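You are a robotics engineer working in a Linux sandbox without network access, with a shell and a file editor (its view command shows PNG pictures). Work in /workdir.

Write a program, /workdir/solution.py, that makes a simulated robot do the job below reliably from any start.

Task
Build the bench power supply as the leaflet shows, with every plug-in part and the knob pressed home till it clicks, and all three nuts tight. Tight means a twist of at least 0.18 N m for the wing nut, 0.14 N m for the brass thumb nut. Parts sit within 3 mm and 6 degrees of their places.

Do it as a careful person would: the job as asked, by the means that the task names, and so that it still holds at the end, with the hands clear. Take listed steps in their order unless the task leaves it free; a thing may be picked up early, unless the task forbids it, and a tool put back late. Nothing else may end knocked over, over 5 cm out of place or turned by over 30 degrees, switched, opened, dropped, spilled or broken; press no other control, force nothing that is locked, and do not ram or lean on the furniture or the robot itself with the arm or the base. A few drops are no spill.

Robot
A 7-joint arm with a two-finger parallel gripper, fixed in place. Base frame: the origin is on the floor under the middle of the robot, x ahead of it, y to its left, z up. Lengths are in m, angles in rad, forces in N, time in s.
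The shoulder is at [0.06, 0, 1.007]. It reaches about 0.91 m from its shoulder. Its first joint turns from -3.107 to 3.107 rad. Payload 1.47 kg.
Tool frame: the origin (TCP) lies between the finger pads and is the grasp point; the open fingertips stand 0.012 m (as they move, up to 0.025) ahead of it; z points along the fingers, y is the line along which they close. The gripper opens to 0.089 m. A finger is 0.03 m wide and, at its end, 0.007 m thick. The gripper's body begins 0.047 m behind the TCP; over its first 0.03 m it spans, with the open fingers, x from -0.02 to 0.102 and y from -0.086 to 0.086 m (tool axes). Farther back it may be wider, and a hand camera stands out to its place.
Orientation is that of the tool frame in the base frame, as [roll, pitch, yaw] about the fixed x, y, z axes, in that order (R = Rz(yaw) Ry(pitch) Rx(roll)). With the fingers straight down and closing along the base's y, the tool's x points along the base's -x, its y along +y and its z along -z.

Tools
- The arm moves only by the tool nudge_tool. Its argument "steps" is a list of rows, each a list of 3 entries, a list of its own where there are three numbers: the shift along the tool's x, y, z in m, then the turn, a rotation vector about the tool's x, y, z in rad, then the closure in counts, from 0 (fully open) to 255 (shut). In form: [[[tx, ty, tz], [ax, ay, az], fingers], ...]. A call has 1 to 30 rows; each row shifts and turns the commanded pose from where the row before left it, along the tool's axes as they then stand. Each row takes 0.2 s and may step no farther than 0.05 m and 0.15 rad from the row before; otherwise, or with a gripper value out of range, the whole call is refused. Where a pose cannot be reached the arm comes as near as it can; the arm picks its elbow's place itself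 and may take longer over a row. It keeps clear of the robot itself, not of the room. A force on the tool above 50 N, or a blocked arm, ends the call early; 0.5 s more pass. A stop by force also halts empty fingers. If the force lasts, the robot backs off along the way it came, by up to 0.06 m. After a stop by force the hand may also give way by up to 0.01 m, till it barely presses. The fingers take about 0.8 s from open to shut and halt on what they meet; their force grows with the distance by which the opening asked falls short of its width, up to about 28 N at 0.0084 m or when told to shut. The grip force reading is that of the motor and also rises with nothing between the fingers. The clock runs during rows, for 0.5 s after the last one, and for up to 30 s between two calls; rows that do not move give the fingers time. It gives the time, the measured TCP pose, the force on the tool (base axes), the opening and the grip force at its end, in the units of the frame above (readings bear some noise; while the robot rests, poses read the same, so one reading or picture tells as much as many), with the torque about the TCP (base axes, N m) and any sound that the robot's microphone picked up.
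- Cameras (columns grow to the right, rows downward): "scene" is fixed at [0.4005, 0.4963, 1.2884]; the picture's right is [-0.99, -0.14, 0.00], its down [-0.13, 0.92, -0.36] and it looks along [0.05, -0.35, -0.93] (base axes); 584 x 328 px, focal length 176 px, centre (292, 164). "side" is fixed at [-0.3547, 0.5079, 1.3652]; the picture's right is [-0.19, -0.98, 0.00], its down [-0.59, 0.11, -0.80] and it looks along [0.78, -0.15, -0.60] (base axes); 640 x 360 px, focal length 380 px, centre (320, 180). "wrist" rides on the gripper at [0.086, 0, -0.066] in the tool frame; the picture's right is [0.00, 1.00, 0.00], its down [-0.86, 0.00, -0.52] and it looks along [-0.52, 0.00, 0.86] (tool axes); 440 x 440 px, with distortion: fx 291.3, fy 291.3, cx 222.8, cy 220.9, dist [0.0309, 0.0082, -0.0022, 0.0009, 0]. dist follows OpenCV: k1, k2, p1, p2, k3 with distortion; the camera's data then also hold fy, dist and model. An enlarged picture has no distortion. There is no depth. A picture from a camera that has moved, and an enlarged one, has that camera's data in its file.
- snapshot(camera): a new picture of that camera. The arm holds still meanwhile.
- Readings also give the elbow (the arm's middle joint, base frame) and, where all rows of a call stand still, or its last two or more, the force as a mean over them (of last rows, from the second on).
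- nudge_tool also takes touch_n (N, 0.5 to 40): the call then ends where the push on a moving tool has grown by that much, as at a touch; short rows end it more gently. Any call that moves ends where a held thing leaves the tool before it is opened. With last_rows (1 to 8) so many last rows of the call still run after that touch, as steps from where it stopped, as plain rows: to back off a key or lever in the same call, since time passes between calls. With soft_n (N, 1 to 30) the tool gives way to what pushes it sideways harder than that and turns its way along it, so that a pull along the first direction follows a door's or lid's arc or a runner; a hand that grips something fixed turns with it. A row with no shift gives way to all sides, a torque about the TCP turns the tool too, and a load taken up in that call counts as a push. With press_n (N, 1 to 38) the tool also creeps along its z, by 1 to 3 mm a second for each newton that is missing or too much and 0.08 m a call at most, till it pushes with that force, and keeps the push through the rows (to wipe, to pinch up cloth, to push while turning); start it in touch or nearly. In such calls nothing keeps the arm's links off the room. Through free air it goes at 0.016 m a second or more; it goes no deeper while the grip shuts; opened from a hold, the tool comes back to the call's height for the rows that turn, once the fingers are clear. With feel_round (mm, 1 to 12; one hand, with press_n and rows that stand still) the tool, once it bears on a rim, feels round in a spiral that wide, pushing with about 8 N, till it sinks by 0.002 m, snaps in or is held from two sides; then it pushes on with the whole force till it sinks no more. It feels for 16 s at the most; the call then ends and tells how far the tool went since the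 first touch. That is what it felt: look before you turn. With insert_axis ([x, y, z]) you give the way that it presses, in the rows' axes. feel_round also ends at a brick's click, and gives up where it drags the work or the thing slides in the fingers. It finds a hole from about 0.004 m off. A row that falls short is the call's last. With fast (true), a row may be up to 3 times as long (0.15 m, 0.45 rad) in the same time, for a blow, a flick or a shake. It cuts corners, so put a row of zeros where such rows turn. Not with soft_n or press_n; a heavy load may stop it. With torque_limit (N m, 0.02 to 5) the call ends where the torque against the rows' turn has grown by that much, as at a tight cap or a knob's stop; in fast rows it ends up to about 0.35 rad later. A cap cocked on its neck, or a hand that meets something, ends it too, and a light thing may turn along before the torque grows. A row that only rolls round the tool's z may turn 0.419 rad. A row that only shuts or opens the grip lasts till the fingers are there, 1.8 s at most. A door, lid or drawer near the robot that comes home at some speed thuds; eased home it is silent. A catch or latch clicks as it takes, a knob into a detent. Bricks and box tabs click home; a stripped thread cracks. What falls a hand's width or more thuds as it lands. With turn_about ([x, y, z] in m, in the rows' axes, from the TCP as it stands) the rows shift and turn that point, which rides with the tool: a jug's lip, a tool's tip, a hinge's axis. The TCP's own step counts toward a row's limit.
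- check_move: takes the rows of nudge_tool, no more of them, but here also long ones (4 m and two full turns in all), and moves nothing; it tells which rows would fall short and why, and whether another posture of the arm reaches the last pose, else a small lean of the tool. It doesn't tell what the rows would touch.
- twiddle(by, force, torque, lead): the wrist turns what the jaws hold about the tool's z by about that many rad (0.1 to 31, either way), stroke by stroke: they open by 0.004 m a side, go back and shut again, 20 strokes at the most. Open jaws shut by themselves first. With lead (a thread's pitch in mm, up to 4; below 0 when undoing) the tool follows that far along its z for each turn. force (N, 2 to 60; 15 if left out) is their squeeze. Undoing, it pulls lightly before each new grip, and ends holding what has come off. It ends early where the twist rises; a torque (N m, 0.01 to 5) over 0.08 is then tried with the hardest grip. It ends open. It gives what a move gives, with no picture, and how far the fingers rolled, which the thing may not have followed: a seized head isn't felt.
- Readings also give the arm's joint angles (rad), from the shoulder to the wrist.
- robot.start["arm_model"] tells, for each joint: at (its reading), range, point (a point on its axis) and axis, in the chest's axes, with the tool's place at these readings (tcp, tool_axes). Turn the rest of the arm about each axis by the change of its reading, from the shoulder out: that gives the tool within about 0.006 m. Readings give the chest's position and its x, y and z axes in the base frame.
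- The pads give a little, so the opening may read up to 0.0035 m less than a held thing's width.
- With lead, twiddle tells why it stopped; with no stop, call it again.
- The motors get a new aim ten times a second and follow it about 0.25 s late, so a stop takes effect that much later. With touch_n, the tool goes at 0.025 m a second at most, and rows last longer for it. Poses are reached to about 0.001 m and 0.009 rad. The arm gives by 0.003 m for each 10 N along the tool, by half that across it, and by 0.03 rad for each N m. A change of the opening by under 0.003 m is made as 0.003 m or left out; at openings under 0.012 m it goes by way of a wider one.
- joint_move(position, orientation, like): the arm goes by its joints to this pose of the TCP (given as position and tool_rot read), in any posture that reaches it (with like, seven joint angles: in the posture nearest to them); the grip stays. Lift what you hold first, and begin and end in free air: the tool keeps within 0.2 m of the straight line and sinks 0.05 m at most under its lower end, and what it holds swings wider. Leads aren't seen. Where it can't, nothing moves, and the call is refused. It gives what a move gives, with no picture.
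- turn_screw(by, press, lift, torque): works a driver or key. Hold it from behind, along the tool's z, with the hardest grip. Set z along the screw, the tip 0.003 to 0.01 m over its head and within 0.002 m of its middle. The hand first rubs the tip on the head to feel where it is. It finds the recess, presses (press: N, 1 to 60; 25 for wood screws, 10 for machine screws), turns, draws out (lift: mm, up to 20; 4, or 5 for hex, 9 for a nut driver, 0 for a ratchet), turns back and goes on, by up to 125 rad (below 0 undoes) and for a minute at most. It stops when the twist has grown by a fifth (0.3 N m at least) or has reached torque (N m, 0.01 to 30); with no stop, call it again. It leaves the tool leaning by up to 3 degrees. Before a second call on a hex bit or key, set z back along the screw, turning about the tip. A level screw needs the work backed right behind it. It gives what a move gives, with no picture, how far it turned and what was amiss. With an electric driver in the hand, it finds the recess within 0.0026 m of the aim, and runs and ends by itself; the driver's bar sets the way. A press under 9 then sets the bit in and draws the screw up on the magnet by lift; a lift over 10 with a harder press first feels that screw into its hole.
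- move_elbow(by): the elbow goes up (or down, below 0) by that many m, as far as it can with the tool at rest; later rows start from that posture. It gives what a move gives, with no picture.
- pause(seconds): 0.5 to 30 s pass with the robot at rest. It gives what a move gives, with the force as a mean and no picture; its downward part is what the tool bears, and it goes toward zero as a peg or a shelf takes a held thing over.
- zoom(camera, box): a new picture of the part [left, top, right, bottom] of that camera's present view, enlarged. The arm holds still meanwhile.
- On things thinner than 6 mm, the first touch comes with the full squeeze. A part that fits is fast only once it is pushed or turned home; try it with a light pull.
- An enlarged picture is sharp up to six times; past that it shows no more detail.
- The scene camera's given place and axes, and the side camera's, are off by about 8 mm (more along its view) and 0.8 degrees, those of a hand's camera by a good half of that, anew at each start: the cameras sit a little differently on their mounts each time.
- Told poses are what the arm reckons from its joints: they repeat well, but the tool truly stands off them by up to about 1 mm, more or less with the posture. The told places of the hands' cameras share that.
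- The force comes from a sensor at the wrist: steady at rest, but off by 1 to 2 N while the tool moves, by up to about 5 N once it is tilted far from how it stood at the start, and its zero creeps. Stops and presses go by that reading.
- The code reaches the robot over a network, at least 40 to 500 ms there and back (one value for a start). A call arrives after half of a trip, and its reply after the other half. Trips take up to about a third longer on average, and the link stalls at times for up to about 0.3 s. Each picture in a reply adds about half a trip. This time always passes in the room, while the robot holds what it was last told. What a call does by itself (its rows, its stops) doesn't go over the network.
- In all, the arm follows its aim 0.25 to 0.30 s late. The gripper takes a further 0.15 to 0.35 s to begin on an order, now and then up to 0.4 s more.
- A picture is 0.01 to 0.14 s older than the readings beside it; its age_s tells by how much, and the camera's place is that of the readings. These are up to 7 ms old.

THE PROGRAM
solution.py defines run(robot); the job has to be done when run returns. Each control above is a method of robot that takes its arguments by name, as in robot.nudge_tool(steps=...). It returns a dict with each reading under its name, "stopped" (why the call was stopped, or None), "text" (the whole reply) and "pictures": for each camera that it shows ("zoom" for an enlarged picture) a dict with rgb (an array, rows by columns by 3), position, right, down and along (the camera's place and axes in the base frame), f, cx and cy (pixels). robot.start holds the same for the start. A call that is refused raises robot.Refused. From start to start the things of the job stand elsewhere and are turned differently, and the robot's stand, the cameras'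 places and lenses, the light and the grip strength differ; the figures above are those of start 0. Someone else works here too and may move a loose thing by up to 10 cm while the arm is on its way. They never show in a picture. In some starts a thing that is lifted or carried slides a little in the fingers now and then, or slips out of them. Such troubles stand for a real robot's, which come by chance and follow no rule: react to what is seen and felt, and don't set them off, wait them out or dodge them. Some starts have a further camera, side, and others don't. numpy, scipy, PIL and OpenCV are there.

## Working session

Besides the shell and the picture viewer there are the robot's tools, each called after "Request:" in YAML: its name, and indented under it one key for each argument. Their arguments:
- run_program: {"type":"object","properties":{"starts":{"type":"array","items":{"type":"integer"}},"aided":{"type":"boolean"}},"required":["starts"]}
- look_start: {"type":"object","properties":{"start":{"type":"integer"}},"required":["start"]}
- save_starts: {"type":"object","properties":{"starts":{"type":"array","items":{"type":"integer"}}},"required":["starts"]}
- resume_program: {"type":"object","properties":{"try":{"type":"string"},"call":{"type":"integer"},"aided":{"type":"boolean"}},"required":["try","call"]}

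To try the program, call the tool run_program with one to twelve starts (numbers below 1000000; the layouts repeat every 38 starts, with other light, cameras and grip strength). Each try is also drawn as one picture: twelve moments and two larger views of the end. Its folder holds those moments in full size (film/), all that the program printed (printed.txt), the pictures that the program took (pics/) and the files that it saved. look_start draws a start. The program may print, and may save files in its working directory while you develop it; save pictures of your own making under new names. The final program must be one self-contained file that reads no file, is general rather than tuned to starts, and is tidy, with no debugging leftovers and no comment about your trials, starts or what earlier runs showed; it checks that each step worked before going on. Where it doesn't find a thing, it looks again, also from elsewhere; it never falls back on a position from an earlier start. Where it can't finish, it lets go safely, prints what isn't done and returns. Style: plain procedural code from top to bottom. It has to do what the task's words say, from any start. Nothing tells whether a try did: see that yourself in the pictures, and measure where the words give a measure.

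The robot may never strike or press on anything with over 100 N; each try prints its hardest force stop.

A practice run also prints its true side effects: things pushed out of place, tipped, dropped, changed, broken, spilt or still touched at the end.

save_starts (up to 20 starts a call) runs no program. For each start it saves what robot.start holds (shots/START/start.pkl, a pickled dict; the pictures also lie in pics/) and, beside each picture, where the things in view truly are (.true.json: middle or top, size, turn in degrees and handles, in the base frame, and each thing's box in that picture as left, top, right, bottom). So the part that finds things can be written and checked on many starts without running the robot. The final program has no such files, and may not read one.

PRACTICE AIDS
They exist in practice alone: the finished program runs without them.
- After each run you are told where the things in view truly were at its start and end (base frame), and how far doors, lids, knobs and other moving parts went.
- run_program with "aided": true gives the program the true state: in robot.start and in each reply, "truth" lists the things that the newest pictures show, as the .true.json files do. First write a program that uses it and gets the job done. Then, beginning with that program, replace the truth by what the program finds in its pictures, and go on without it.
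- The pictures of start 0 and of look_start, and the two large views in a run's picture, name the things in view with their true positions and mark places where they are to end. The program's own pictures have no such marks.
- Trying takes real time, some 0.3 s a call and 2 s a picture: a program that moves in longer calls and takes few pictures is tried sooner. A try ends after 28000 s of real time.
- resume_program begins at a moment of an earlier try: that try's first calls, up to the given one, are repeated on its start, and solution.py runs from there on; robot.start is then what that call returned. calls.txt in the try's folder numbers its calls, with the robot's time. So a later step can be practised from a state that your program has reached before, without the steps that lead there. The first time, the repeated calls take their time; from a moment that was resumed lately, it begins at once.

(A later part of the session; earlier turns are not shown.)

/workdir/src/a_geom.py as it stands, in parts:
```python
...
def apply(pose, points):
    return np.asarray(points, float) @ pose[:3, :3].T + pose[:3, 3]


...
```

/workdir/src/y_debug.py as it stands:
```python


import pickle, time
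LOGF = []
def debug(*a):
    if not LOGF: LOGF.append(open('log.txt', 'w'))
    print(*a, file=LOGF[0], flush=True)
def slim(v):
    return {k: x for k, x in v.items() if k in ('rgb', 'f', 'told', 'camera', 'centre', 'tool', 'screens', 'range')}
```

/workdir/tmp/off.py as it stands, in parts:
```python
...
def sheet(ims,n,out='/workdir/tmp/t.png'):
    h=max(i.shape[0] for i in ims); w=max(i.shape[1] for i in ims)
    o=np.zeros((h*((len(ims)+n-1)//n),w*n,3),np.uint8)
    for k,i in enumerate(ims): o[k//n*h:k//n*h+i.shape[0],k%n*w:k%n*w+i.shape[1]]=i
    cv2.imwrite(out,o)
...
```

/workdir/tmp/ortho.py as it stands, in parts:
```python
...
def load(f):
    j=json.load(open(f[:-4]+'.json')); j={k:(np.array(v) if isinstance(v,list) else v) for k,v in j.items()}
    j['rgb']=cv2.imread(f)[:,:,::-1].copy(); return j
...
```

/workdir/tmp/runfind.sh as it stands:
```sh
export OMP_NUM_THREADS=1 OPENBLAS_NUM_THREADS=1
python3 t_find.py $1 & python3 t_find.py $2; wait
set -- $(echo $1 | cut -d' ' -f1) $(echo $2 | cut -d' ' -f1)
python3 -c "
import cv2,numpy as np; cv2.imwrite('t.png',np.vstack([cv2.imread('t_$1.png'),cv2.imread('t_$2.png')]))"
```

View /workdir/tmp/t.png

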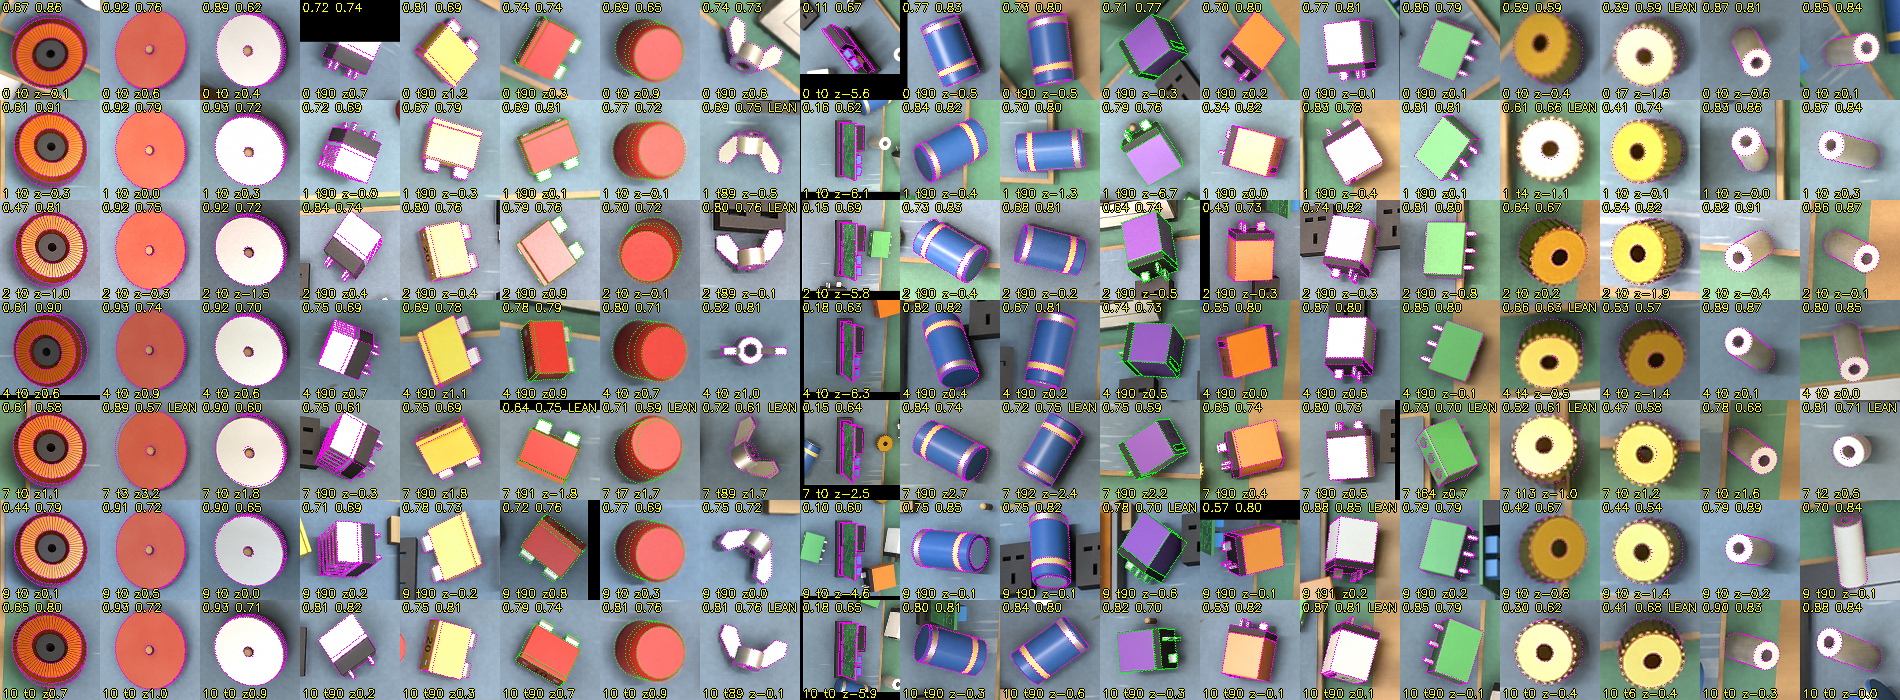

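```bash
cd /workdir/tmp
python3 - <<'E'
from off import *
ims=[]
for s in (0,1,2,4,7,9,10):
    P=pickle.load(open(f'sv/{s}_poses.pkl','rb')); p=P[3]; print(s,p[2,:3],'roll %.1f'%np.degrees(np.arcsin(p[2,0])),p[:3,3],apply(p,[[16,0,13.5],[-16,0,13.5]])[:,2])
V=pickle.load(open('V0.pkl','rb'))
for k in ('wing','fingersz'):
    for v in V[k][:4]: ims.append(v['rgb'][...,::-1])
sheet(ims,4)
E
```

```text
0 [-0.  1.  0.] roll -0.0 [-213.08  250.97    7.33] [7.33 7.33]
1 [0.33 0.94 0.01] roll 19.6 [-212.84   71.47    6.25] [11.77  1.06]
2 [-0.33  0.94  0.01] roll -19.4 [-199.57  119.01    6.71] [ 1.55 12.2 ]
4 [-0.  0.  1.] roll -0.0 [-263.75   20.21    1.08] [14.58 14.58]
7 [-0.38  0.92  0.02] roll -22.4 [-295.65   26.06    8.94] [ 3.13 15.32]
9 [0. 1. 0.] roll 0.0 [-139.32   54.84    6.78] [6.78 6.78]
10 [-0.29  0.96  0.02] roll -16.9 [-157.21   26.54    6.61] [ 2.26 11.54]
```

View /workdir/tmp/t.png

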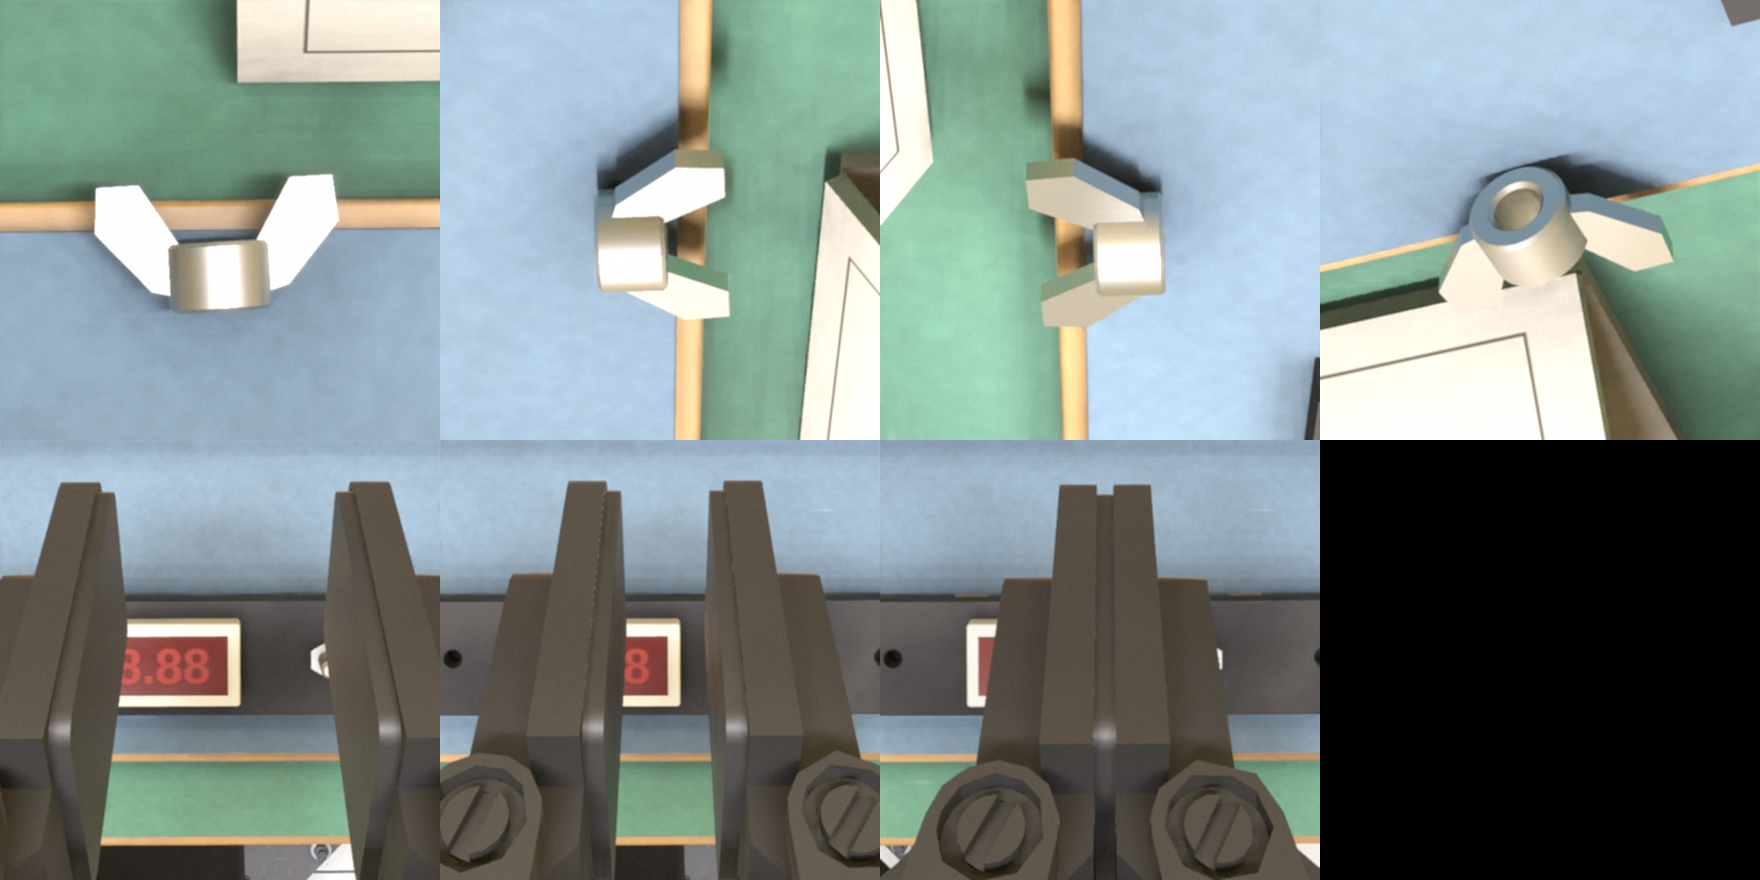

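```bash
cd /workdir && ls -la . src tmp runs && wc -l src/*.py && cat build.sh
```

```text
.:
total 104
drwxr-xr-x  8 agent agent  4096 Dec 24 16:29 .
drwxr-xr-x 22 root  root   4096 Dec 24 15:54 ..
-rwxr-xr-x  1 agent agent   162 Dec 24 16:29 build.sh
drwxr-xr-x  2 agent agent  4096 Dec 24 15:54 pics
drwxr-xr-x 23 agent agent  4096 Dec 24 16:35 runs
drwxr-xr-x 22 agent agent  4096 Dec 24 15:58 shots
-rw-r--r--  1 agent agent 59442 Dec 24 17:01 solution.py
drwxr-xr-x  2 agent agent  4096 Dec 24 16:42 src
drwxr-xr-x  3 agent agent  4096 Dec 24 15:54 start0
drwxr-xr-x  3 agent agent  4096 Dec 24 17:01 tmp

runs:
total 92
drwxr-xr-x 23 agent agent 4096 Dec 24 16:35 .
drwxr-xr-x  8 agent agent 4096 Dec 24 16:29 ..
drwxr-xr-x  3 agent agent 4096 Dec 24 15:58 002_start1
drwxr-xr-x  4 agent agent 4096 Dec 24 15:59 003_start0
drwxr-xr-x  4 agent agent 4096 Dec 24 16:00 004_start0
drwxr-xr-x  4 agent agent 4096 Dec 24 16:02 005_start0
drwxr-xr-x  4 agent agent 4096 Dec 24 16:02 005_start13
drwxr-xr-x  4 agent agent 4096 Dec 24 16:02 005_start5
drwxr-xr-x  4 agent agent 4096 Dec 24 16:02 005_start6
drwxr-xr-x  4 agent agent 4096 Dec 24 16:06 006_start0
drwxr-xr-x  4 agent agent 4096 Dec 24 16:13 007_start0
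drwxr-xr-x  4 agent agent 4096 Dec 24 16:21 008_start0
drwxr-xr-x  4 agent agent 4096 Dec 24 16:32 009_start0
drwxr-xr-x  4 agent agent 4096 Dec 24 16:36 010_start1
drwxr-xr-x  4 agent agent 4096 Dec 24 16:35 010_start10
drwxr-xr-x  4 agent agent 4096 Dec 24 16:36 010_start2
drwxr-xr-x  4 agent agent 4096 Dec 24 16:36 010_start3
drwxr-xr-x  4 agent agent 4096 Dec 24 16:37 010_start4
drwxr-xr-x  4 agent agent 4096 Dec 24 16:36 010_start5
drwxr-xr-x  4 agent agent 4096 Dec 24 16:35 010_start6
drwxr-xr-x  4 agent agent 4096 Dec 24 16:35 010_start7
drwxr-xr-x  4 agent agent 4096 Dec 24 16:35 010_start8
drwxr-xr-x  4 agent agent 4096 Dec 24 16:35 010_start9

src:
total 84
drwxr-xr-x 2 agent agent  4096 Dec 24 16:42 .
drwxr-xr-x 8 agent agent  4096 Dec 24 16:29 ..
-rw-r--r-- 1 agent agent  5791 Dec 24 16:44 a_geom.py
-rw-r--r-- 1 agent agent 14716 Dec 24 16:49 b_models.py
-rw-r--r-- 1 agent agent  5850 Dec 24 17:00 c_edges.py
-rw-r--r-- 1 agent agent 14300 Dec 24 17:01 d_find.py
-rw-r--r-- 1 agent agent  7228 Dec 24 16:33 e_arm.py
-rw-r--r-- 1 agent agent 10645 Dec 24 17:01 f_look.py
-rw-r--r-- 1 agent agent   268 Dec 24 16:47 y_debug.py
-rw-r--r-- 1 agent agent   644 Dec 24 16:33 z_survey.py

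tmp:
total 104044
drwxr-xr-x 3 agent agent     4096 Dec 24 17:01 .
drwxr-xr-x 8 agent agent     4096 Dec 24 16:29 ..
-rw-r--r-- 1 agent agent 85440845 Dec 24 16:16 V0.pkl
-rw-r--r-- 1 agent agent     1501 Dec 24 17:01 a.txt
-rw-r--r-- 1 agent agent     1213 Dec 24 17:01 b.txt
-rw-r--r-- 1 agent agent      816 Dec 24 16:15 cal0.npy
-rw-r--r-- 1 agent agent      192 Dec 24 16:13 cal0_rigid.npy
-rw-r--r-- 1 agent agent     2966 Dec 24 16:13 calib0.py
-rw-r--r-- 1 agent agent     1488 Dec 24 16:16 close.py
-rw-r--r-- 1 agent agent     2157 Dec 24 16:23 dims.py
-rw-r--r-- 1 agent agent     2683 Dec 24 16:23 dims1.py
-rw-r--r-- 1 agent agent     3080 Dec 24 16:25 dims2.py
-rw-r--r-- 1 agent agent      639 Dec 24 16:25 dims3.py
-rw-r--r-- 1 agent agent     1887 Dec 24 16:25 dims4.py
-rw-r--r-- 1 agent agent     2426 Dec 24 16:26 dims5.py
-rw-r--r-- 1 agent agent     1264 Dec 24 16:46 dims6.py
-rw-r--r-- 1 agent agent     1144 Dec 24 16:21 grip.py
-rw-r--r-- 1 agent agent     1635 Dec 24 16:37 hs.py
-rw-r--r-- 1 agent agent     3706 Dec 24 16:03 lib0.py
-rw-r--r-- 1 agent agent  4136677 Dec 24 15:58 m_a.png
-rw-r--r-- 1 agent agent  4109386 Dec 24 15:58 m_b.png
-rw-r--r-- 1 agent agent  4129557 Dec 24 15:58 m_c.png
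-rw-r--r-- 1 agent agent      904 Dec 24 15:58 mont.py
-rw-r--r-- 1 agent agent      716 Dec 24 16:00 mosaic.py
-rw-r--r-- 1 agent agent     2325 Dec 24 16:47 off.py
-rw-r--r-- 1 agent agent     1303 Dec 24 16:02 ortho.py
-rw-r--r-- 1 agent agent      277 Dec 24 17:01 runfind.sh
drwxr-xr-x 2 agent agent     4096 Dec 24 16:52 sv
-rw-r--r-- 1 agent agent  1590889 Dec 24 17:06 t.png
-rw-r--r-- 1 agent agent   952633 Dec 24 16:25 t2.png
-rw-r--r-- 1 agent agent  2826055 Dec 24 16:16 t3.png
-rw-r--r-- 1 agent agent  1292041 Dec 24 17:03 t_0.png
-rw-r--r-- 1 agent agent   192152 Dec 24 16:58 t_1.png
-rw-r--r-- 1 agent agent   953029 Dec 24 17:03 t_7.png
-rw-r--r-- 1 agent agent   745686 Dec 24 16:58 t_9.png
-rw-r--r-- 1 agent agent      846 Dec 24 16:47 t_cal.py
-rw-r--r-- 1 agent agent      641 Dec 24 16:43 t_cal2.py
-rw-r--r-- 1 agent agent      705 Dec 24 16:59 t_cal3.py
-rw-r--r-- 1 agent agent     2326 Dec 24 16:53 t_col.py
-rw-r--r-- 1 agent agent     1006 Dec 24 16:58 t_dbg.py
-rw-r--r-- 1 agent agent     1327 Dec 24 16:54 t_find.py
-rw-r--r-- 1 agent agent     1041 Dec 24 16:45 t_lab.py
-rw-r--r-- 1 agent agent      602 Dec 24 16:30 t_post.py
-rw-r--r-- 1 agent agent      725 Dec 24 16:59 t_reg.py
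-rw-r--r-- 1 agent agent      906 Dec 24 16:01 tab.py
-rw-r--r-- 1 agent agent      594 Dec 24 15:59 tile.py
-rw-r--r-- 1 agent agent     1049 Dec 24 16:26 tri.py
  154 src/a_geom.py
  285 src/b_models.py
  115 src/c_edges.py
  278 src/d_find.py
  172 src/e_arm.py
  206 src/f_look.py
    9 src/y_debug.py
   10 src/z_survey.py
 1229 total
#!/bin/bash
# build.sh MAIN : concatenates the sources, with src/MAIN.py as the last piece
cd /workdir; cat src/[a-x]_*.py src/y_debug.py src/$1.py > solution.py
```

```bash
cd /workdir && cat src/a_geom.py src/b_models.py
```

```text
import cv2
import numpy as np
from scipy.spatial.transform import Rotation

UP = np.array([0.0, 0.0, 1.0])


# ---------------------------------------------------------------- poses

def unit(v):
    v = np.asarray(v, float)
    return v / np.maximum(np.linalg.norm(v, axis=-1, keepdims=True), 1e-12)


def turn(axis, degrees):
    return Rotation.from_rotvec(unit(axis) * np.radians(degrees)).as_matrix()


def frame(position=(0, 0, 0), axes=np.eye(3)):
    pose = np.eye(4)
    pose[:3, :3], pose[:3, 3] = axes, position
    return pose


def inverse(pose):
    return frame(-pose[:3, :3].T @ pose[:3, 3], pose[:3, :3].T)


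def apply(pose, points):
    return np.asarray(points, float) @ pose[:3, :3].T + pose[:3, 3]


def shifted(pose, offset):
    return frame(offset) @ pose


def raised(pose, height):
    return shifted(pose, UP * height)


def twist(step):
    """The pose made by a shift (mm) and a rotation vector (rad)."""
    return frame(step[:3], Rotation.from_rotvec(step[3:]).as_matrix())


def rotation_vector(axes):
    return Rotation.from_matrix(axes[:3, :3]).as_rotvec()


def degrees_between(a, b):
    return np.degrees(np.arccos(np.clip(unit(a) @ unit(b), -1, 1)))


def swing(a, b):
    """The shortest rotation that takes direction a to direction b."""
    return turn(np.cross(a, b), degrees_between(a, b))


# ---------------------------------------------------------------- shapes

def prism(low, high, colour, fillet=0.0):
    """A convex solid between two rings of corners."""
    low, high = np.array(low, float), np.array(high, float)
    middle = (low.mean(0) + high.mean(0)) / 2
    sides = np.cross(np.roll(low, -1, 0) - low, high - low)
    cap = np.cross(low[1] - low[0], low[2] - low[1])
    normals = unit(np.vstack([sides, cap, cap]))
    anchors = np.vstack([low, low[0], high[0]])
    normals *= np.sign(np.sum(normals * (anchors - middle), 1))[:, None]
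    return dict(low=low, high=high, normals=normals, offsets=np.sum(normals * anchors, 1),
                colour=colour, fillet=fillet)


def box(x, y, z, colour, fillet=0.0, at=(0, 0)):
    """A box of x by y, from z[0] up to z[1]."""
    ring = np.array([[-x, -y], [x, -y], [x, y], [-x, y]]) / 2 + at
    return prism(np.c_[ring, [z[0]] * 4], np.c_[ring, [z[1]] * 4], colour, fillet)


def rod(diameter, z, colour, fillet=0.0, at=(0, 0), top=None, sides=28):
    """A cylinder, or a cone's stump if its top has another diameter."""
    angles = (np.arange(sides) + 0.5) * 2 * np.pi / sides
    ring = np.c_[np.cos(angles), np.sin(angles)] / 2
    return prism(np.c_[ring * diameter + at, [z[0]] * sides],
                 np.c_[ring * (top or diameter) + at, [z[1]] * sides], colour, fillet)


def moved(solids, pose):
    return [prism(apply(pose, s['low']), apply(pose, s['high']), s['colour'], s['fillet'])
            for s in solids]


def inside(solids, points, margin=0.0):
    found = np.zeros(len(points), bool)
    for s in solids:
        found |= (points @ s['normals'].T - s['offsets']).max(1) < margin
    return found


def hidden(solids, points, eye):
    """Which points have one of the solids between them and the eye."""
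    rays = unit(eye - points)
    found = np.zeros(len(points), bool)
    for s in solids:
        room = s['offsets'] - 0.05 - points @ s['normals'].T
        rate = rays @ s['normals'].T
        reach = room / np.where(np.abs(rate) < 1e-9, 1e-9, rate)
        enter = np.where(rate < 0, reach, 0.0).max(1)
        leave = np.where(rate >= 0, reach, 1e9).min(1)
        found |= np.maximum(enter, 0.0) < leave
    return found


def edge_samples(solids, spacing):
    """Rows of point, direction, the two faces' normals, fillet and length along all edges."""
    rows = []
    for s in solids:
        low, high, normals, n = s['low'], s['high'], s['normals'], len(s['low'])
        for i in range(n):
            j = (i + 1) % n
            for a, b, other in ((low[i], low[j], n), (high[i], high[j], n + 1),
                                (low[i], high[i], (i - 1) % n)):
                length = np.linalg.norm(b - a)
                count = max(1, int(length / spacing + 0.37))
                if length > 0.3:
                    rest = np.r_[(b - a) / length, normals[i], normals[other], s['fillet'],
                                 length / count]
                    rows += [np.r_[a + (b - a) * (k + 0.5) / count, rest] for k in range(count)]
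    rows = np.array(rows)
    return rows[~inside(solids, rows[:, :3], -0.1)]


def face_samples(solids, spacing):
    """Points on the outside of the solids, with their normals times their areas and colours."""
    points, areas, colours = [], [], []
    for s in solids:
        low, high, n = s['low'], s['high'], len(s['low'])
        quads = [(low[i], low[(i + 1) % n], high[(i + 1) % n], high[i], i) for i in range(n)]
        for ring, face in ((low, n), (high, n + 1)):
            quads += [(ring[i], ring[i + 1], ring[n - 2 - i], ring[n - 1 - i], face)
                      for i in range(n // 2 - 1)]
        for a, b, c, d, face in quads:
            whole = np.linalg.norm(np.cross(c - a, d - b)) / 2
            count = max(1, round(whole / spacing ** 2))
            order = np.arange(count)[:, None]
            u, v = (order + 0.5) / count, ((order + len(points)) * 0.618034) % 1
            u, v = (u, v) if np.linalg.norm(b - a) > np.linalg.norm(d - a) else (v, u)
            area = whole / count
            points.append((a + (b - a) * u) * (1 - v) + (d + (c - d) * u) * v)
            areas += [s['normals'][face] * area] * len(u)
            colours += [s['colour']] * len(u)
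    points, areas, colours = np.vstack(points), np.array(areas), np.array(colours)
    outer = ~inside(solids, points + 0.02 * unit(areas))
    return points[outer], areas[outer], colours[outer]


# ---------------------------------------------------------------- the kit and the bench
# A part's frame has its origin in the middle of the face it sits on, and its axes as mounted.

def pins(x, y, places):
    return [box(x, y, (-6, 0), 'steel', at=place) for place in places]


def hole(diameter, z, at=(0, 0), colour='hole'):
    return rod(diameter, (z - 0.05, z + 0.05), colour, at=at, sides=16)


def relay(colour):
    return [box(21, 28, (0, 5), 'black', 0.7), box(21, 28, (5, 34), colour, 0.7),
            box(12.4, 4, (34, 34.8), 'black', at=(0, 9)),
            *pins(5, 1.6, [(-5, 6.3), (5, 6.3)]), *pins(1.6, 5.6, [(0, -7)])]


def fuse(colour):
    return [box(29, 9, (0, 19), colour, 0.7), box(29, 10.2, (19, 22), colour, 0.5),
            *pins(8, 1.6, [(-8.5, 0), (8.5, 0)])]


def wing(side):
    ring = [(5, 2.3), (8.9, 2.3), (16, 10.3), (16, 16.7), (10, 16.7), (5, 8.2)]
    return prism([(side * x, -1.5, z) for x, z in ring], [(side * x, 1.5, z) for x, z in ring],
                 'steel')


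def kind(solids, colour, symmetry, grips, **more):
    """symmetry: like turns about z (0 if round). grips: closing axis, width, z from and to,
    half breadth of the face that the pads meet."""
    return dict(solids=solids, colour=colour, symmetry=symmetry, grips=grips, **more)


RELAY_GRIPS = [('y', 28, 0, 34, 10.5), ('x', 21, 0, 34, 14)]
FUSE_GRIPS = [('y', 10.2, 0, 22, 14.5), ('x', 29, 0, 22, 4.5)]
KINDS = {
    'rubber pad': kind([rod(54, (0, 2.6), 'rubber', 0.4, sides=32), hole(7, 2.6), hole(7, 0)],
                       'rubber', 0, [('x', 54, 0, 2.6, 0)], reversible=True),
    'transformer': kind([rod(50.2, (0, 4), 'copper', top=58.2, sides=32),
                         rod(58.2, (4, 24), 'copper', sides=32),
                         rod(58.2, (24, 28), 'copper', top=50.2, sides=32),
                         rod(28, (-0.05, 28.05), 'core')],
                        'copper', 0, [('x', 58.2, 4, 24, 0), ('z', 28, 14, 14, 25)],
                        reversible=True),
    'clamp disc': kind([rod(48, (0, 2), 'black', sides=32), rod(47.4, (2, 6), 'steel', 0.3, sides=32),
                        hole(7, 6), hole(7, 0)], 'steel', 0, [('x', 48, 0, 6, 0)]),
    'wing nut': kind([rod(13.6, (0, 8.5), 'steel', 0.5), hole(6.5, 0), hole(6.5, 8.5),
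                      wing(-1), wing(1)],
                     'steel', 2, [('x', 32, 10.3, 16.7, 1.5), ('y', 13.6, 0, 8.5, 0)]),
    'capacitor': kind([rod(25, (0, 2), 'blue', 1.0), rod(25.3, (2, 6), 'steel'),
                       rod(25, (6, 31), 'blue'), rod(25.3, (31, 35), 'yellow'),
                       rod(25, (35, 42), 'blue', 1.2), rod(19.8, (42, 42.1), 'steel')],
                      'blue', 0, [('x', 25.3, 2, 41, 0), ('z', 42, 21, 21, 9)]),
    'rectifier': kind([box(28, 28, (0, 11), 'black', 0.8), box(28, 28, (11, 14), 'steel'),
                       *[box(1.6, 28, (14, 30), 'steel', at=(x, 0))
                         for x in np.linspace(-13.2, 13.2, 6)],
                       *pins(6, 1.6, [(-8, -8), (8, -8), (-8, 8), (8, 8)])],
                      'steel', 2, [('x', 28, 0, 30, 14), ('y', 28, 0, 30, 14)]),
    'terminal block': kind([box(13, 31, (0, 23), 'green', 0.7),
                            *pins(2, 2, [(0, -10), (0, 0), (0, 10)]),
                            *[rod(5.6, (23, 23.3), 'steel', at=(0, y), sides=12) for y in (-10, 0, 10)]],
                           'green', 2, [('x', 13, 0, 23, 15.5), ('y', 31, 0, 23, 6.5)],
                           holders=[(345, 30)]),
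    'regulator card': kind([box(10, 60, (0, 10), 'black', 0.3),
                            box(2, 58, (10, 52), 'card', at=(-3.2, 0)),
                            box(9, 26, (14, 48), 'black', 0.3, at=(2.3, 14.2)),
                            *[box(7.3, 9, (37, 47), 'blue', 0.7, at=(1.45, y)) for y in (-8.2, -20.4)],
                            *pins(1.6, 17, [(0, 14)]), *pins(1.6, 27, [(0, -13)])],
                           'card', 1, [('y', 58, 12, 52, 1), ('x', 11, 14, 48, 24)],
                           holders=[(344, 130)]),
    'orange relay': kind(relay('orange'), 'orange', 1, RELAY_GRIPS),
    'white relay': kind(relay('white'), 'white', 1, RELAY_GRIPS),
    'purple relay': kind(relay('purple'), 'purple', 1, RELAY_GRIPS),
    'red fuse': kind(fuse('red'), 'red', 2, FUSE_GRIPS, holders=[(-200, 90), (-200, 145)]),
    'yellow fuse': kind(fuse('yellow'), 'yellow', 2, FUSE_GRIPS, holders=[(-200, 90), (-200, 145)]),
    'spacer': kind([rod(14, (0, 35), 'white'), hole(5.8, 0), hole(5.8, 35)], 'white', 0,
                   [('x', 14, 0, 35, 0), ('z', 35, 17.5, 17.5, 5)], reversible=True),
    'meter panel': kind([box(180, 40, (0, 6), 'black'), box(52, 28, (6, 13), 'white', 0.5, at=(-22, 0)),
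                         box(44, 20, (13, 13.05), 'red', at=(-22, 0)),
                         rod(11.6, (6, 8), 'steel', at=(34, 0), sides=12),
                         rod(6, (8, 17.3), 'steel', 0.7, at=(34, 0), sides=16),
                         hole(6.3, 6, (-75, 0)), hole(6.3, 6, (75, 0))],
                        'black', 1, [('y', 40, 0, 6, 20)]),
    'knob': kind([rod(22.1, (0, 10.5), 'red'), rod(22.1, (10.5, 14.5), 'red'),
                  rod(22.1, (14.5, 17), 'red', top=19), hole(6.5, 0)],
                 'red', 0, [('x', 22.1, 0, 15, 0), ('z', 17, 8.5, 8.5, 8)]),
    'thumb nut': kind([rod(12.7, (0, 3), 'brass'), rod(20, (3, 13), 'brass', 0.5),
                       hole(5.6, 0), hole(5.6, 13)],
                      'brass', 0, [('x', 20, 3, 13, 0), ('z', 13, 6.5, 6.5, 5)]),
}

# The leaflet's steps in their order: the part, its seat on the board, and how it is fixed.
LEAFLET = [
    ('rubber pad', (-97, 209, 12), 'thread'), ('transformer', (-97, 209, 14.6), 'thread'),
    ('clamp disc', (-97, 209, 42.6), 'thread'), ('wing nut', (-97, 209, 48.6), 'screw'),
    ('capacitor', (20, 216, 12), 'plug'), ('capacitor', (64, 216, 12), 'plug'),
    ('rectifier', (-30, 216, 20), 'plug'),
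    ('terminal block', (116, 132, 20), 'plug'), ('regulator card', (116, 206, 20), 'plug'),
    ('purple relay', (64, 158, 20), 'plug'), ('white relay', (26, 158, 20), 'plug'),
    ('orange relay', (-12, 158, 20), 'plug'),
    ('yellow fuse', (-62, 144, 20), 'plug'), ('red fuse', (-108, 144, 20), 'plug'),
    ('spacer', (-75, 100, 12), 'thread'), ('spacer', (75, 100, 12), 'thread'),
    ('meter panel', (0, 100, 47), 'thread'),
    ('knob', (34, 100, 55), 'plug'),
    ('thumb nut', (-75, 100, 53), 'screw'), ('thumb nut', (75, 100, 53), 'screw'),
]

BOARD_MIDDLE = np.array([0.0, 162.3, 12.0])
SOCKETS = [
    *[box(26.8, 33.8, (12, 28), 'black', at=(x, 158)) for x in (-12, 26, 64)],
    *[box(34.8, 14.8, (12, 28), 'black', at=(x, 144)) for x in (-108, -62)],
    box(33.8, 33.8, (12, 28), 'ivory', at=(-30, 216)),
    box(15.8, 65.8, (12, 28), 'ivory', at=(116, 206)),
    box(18.8, 36.8, (12, 28), 'card', at=(116, 132)),
    *[rod(31.2, (12, 24.2), 'mirror', at=(x, 216)) for x in (20, 64)],
    *[hole(28.7, 24.2, (x, 216), 'mirror') for x in (20, 64)],
    *[rod(4.9, (12, 59), 'mirror', 1.0, at=(x, 100), sides=12) for x in (-75, 75)],
    rod(5.9, (12, 57), 'mirror', 1.0, at=(-97, 209), sides=12),
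]
BOARD = [box(268, 170, (0, 10), 'steel', at=BOARD_MIDDLE[:2]),
         box(262, 164, (10, 12), 'board', at=BOARD_MIDDLE[:2])]
HOLDERS = [
    *[box(27, 34, (0, 8), 'black', at=(x, 215)) for x in (200, 260, 320)],
    *[box(35, 15, (0, 8), 'black', at=(-200, y)) for y in (90, 145)],
    box(19, 37, (0, 8), 'black', at=(345, 30)), box(34, 34, (0, 8), 'black', at=(-265, 210)),
    box(16, 66, (0, 8), 'black', at=(344, 130)),
]
RESTS = [
    *[box(20, 8, (0, 6), 'wood', at=(x, y)) for x in (-124, 124) for y in (73, 251.5)],
    *[box(8, 20, (0, 6), 'wood', at=(x, y)) for x in (-139, 139) for y in (86, 238.5)],
    *[rod(5.5, (0, 10), 'wood', at=(x, 69), sides=8) for x in (187, 241)],
    *[rod(30, (0, 10), 'wood', at=(-340, y)) for y in (30, 210)],
    *[rod(5.5, (10, 18), 'wood', at=(-340, y), sides=8) for y in (30, 210)],
    *[box(12, 40, (0, 10), 'wood', at=(x, 0)) for x in (-50, 50)],
]
DESK_TOP = -11.0
GROUND = [box(1310, 600, (-30, DESK_TOP - 0.1), 'wood', at=(211, 218)),
          box(872, 590, (-20, DESK_TOP), 'mat', at=(-2, 217)),
          box(792, 305, (DESK_TOP, -0.1), 'wood', at=(0, 108.5)),
          box(786, 299, (-1, 0), 'plate', at=(0, 108.5))]
FURNITURE = [
    prism([(-214, 277, -11), (214, 277, -11), (214, 430, -11), (-214, 430, -11)],
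          [(-214, 423, 255), (214, 423, 255), (214, 430, 255), (-214, 430, 255)], 'any'),
    box(290, 230, (-11, 82), 'any', at=(365, 390)), box(225, 215, (-11, 75), 'any', at=(-335, 400)),
    box(190, 215, (-11, 28), 'any', at=(600, 100)), box(300, 300, (-11, 36), 'any', at=(572, -237)),
    box(240, 260, (-11, 150), 'any', at=(600, -240)), box(1400, 40, (-11, 900), 'any', at=(100, 530)),
]


def make_shape(solids, spacing, samples=450):
    """Solids with samples of their edges and of their coloured faces."""
    corners = np.vstack([np.vstack([s['low'], s['high']]) for s in solids])
    middle = (corners.min(0) + corners.max(0)) / 2
    area = np.linalg.norm(face_samples(solids, 5)[1], axis=1).sum()
    points, areas, colours = face_samples(solids, np.sqrt(area / samples))
    shown = np.isin(colours, MATERIALS) & ~inside(solids, points + 4.2 * unit(areas))
    edges = edge_samples(solids, spacing)
    hull = np.vstack([edges[::len(edges) // 90 + 1, :3], corners[::len(corners) // 70 + 1]])
    return dict(solids=solids, edges=edges, corners=corners, middle=middle,
                radius=np.linalg.norm(corners - middle, axis=1).max(),
                hull=hull, body=hull[hull[:, 2] > -0.1],
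                faces=(points[shown].astype('f4'), areas[shown].astype('f4'),
                       np.array([MATERIALS.index(c) for c in colours[shown]])))


def make_parts():
    """One record for each part of the leaflet; its pose is None until it has been found."""
    shapes = {name: {**info, **make_shape(info['solids'], 2.5 if name == 'meter panel' else 1.2)}
              for name, info in KINDS.items()}
    return [dict(name=name, shape=shapes[name], pose=None, mounted=False) for name, _, _ in LEAFLET]


def middle_of(part):
    return apply(part['pose'], part['shape']['middle'])


def solids_of(parts):
    return [s for p in parts if p['pose'] is not None for s in moved(p['shape']['solids'], p['pose'])]


def others(job, part=None):
    return [p for p in job['parts'] if p is not part and p is not job['held']]


def fixtures(job):
    return HOLDERS + RESTS + moved(BOARD + SOCKETS, job['board'])


# ---------------------------------------------------------------- the hand

OPEN = 89.0
LENS = frame((86, 0, -66), np.array([[0, 1, 0], [-0.8563, 0, -0.5165], [-0.5165, 0, 0.8563]]).T)


def tip_depth(gap):
    """How far the fingertips stand ahead of the TCP."""
    return 25.0 - 0.0108 * (gap / 2 - 9.8) ** 2


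def finger_solids(gap):
    tip, solids = tip_depth(gap), []
    for side in (-1, 1):
        solids += [box(32, 8, (tip - 40, tip + 0.5), 'any', at=(0, side * (gap / 2 + 3.5))),
                   box(19, 8, (tip - 45, tip - 7), 'any', at=(0, side * (gap / 2 + 10.5))),
                   box(30, 45, (-80, tip - 39), 'any', at=(0, side * (gap / 2 + 24)))]
    return solids


def lattice(xs, ys, zs):
    return np.stack(np.meshgrid(xs, ys, zs), -1).reshape(-1, 3).astype(float)


def finger_points(width, gap):
    """Points round the fingers as they close from this gap on a thing of this width."""
    tip = max(tip_depth(width), tip_depth(gap))
    pad = np.linspace(width / 2 + 0.7, gap / 2 + 7, 5)
    back = gap / 2 + np.array([10.5, 13.5])
    one = np.vstack([
        lattice(np.linspace(-13.5, 13.5, 10), pad, [tip]),
        lattice([-15.5, 15.5], pad, tip - np.array([2, 5, 8, 12, 16, 21, 27, 33, 39])),
        lattice([-7, -2, 2, 7], back, [tip - 8]),
        lattice([-8.5, 8.5], back, tip - np.array([11, 17, 24, 32])),
        *[lattice([-14, 0, 14], [gap / 2 + y], [tip - z])
          for y, z in ((10, 40), (17, 42), (23, 49), (30, 53), (37, 55), (44, 58))]])
    return np.vstack([one, one * [1, -1, 1]])


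BODY_POINTS = np.vstack([
    lattice(np.linspace(-23, 23, 5), np.linspace(-48, 48, 9), [-47]),
    *[lattice([-x, x], np.linspace(-48, 48, 9), [z]) for x, z in ((27, -62), (30, -80), (36, -115))],
    lattice([-54, -42], [-18, -6, 6, 18], [-79, -100, -121]),
    *[lattice([x], [-12, 0, 12], [z])
      for x, z in ((74, -76), (84, -67), (94, -61), (101, -72), (108, -83), (60, -92), (48, -102))],
    *[lattice([50 * np.cos(a)], [50 * np.sin(a)], [-150, -190]) for a in np.arange(12) * np.pi / 6]])


# ---------------------------------------------------------------- room to move

MAP_CORNER = np.array([-620.0, -300.0])
MAP_SIZE = (860, 1340)
MARGINS = (0.7, 1.5, 3.0, 5.0)


def draw_heights(heights, solids):
    for s in solids:
        corners = np.vstack([s['low'], s['high']])[:, :2] - MAP_CORNER
        x0, y0 = np.maximum(np.floor(corners.min(0)).astype(int), 0)
        x1, y1 = np.minimum(np.ceil(corners.max(0)).astype(int) + 1, MAP_SIZE[::-1])
        if x1 <= x0 or y1 <= y0:
            continue
        x, y = np.meshgrid(np.arange(x0, x1) + MAP_CORNER[0], np.arange(y0, y1) + MAP_CORNER[1])
        top, bottom = np.full(x.shape, 1e4), np.full(x.shape, -1e4)
        for (nx, ny, nz), offset in zip(s['normals'], s['offsets']):
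            level = (offset + 0.3 * np.hypot(nx, ny) - nx * x - ny * y) / (nz if abs(nz) > 1e-6 else 1e-6)
            top, bottom = (np.minimum(top, level), bottom) if nz >= -1e-6 else (top, np.maximum(bottom, level))
        patch = heights[y0:y1, x0:x1]
        patch[:] = np.where(top >= bottom, np.maximum(patch, top), patch)
    return heights


def widen(heights, margin):
    reach = int(np.ceil(margin))
    x, y = np.meshgrid(*[np.arange(-reach, reach + 1)] * 2)
    return cv2.dilate(heights, (np.hypot(x, y) <= margin + 0.35).astype('u1'))


def height_maps(job, part=None):
    """The height of all things but this part and the held one, widened by each of the margins."""
    heights = draw_heights(job['ground'].copy(), fixtures(job) + solids_of(others(job, part)))
    return {margin: widen(heights, margin) for margin in (*MARGINS, 9.0)}


def height_at(heights, points):
    cells = (points[..., :2] - (MAP_CORNER - 0.5)).astype(int)
    return heights[np.clip(cells[..., 1], 0, MAP_SIZE[0] - 1), np.clip(cells[..., 0], 0, MAP_SIZE[1] - 1)]


def headroom(heights, poses, points):
    """How far the points could sink, at each of the poses, before they touch."""
    poses = np.asarray(poses)
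    placed = points @ np.swapaxes(poses[..., :3, :3], -1, -2) + poses[..., None, :3, 3]
    return (placed[..., 2] - height_at(heights, placed)).min(-1)
```

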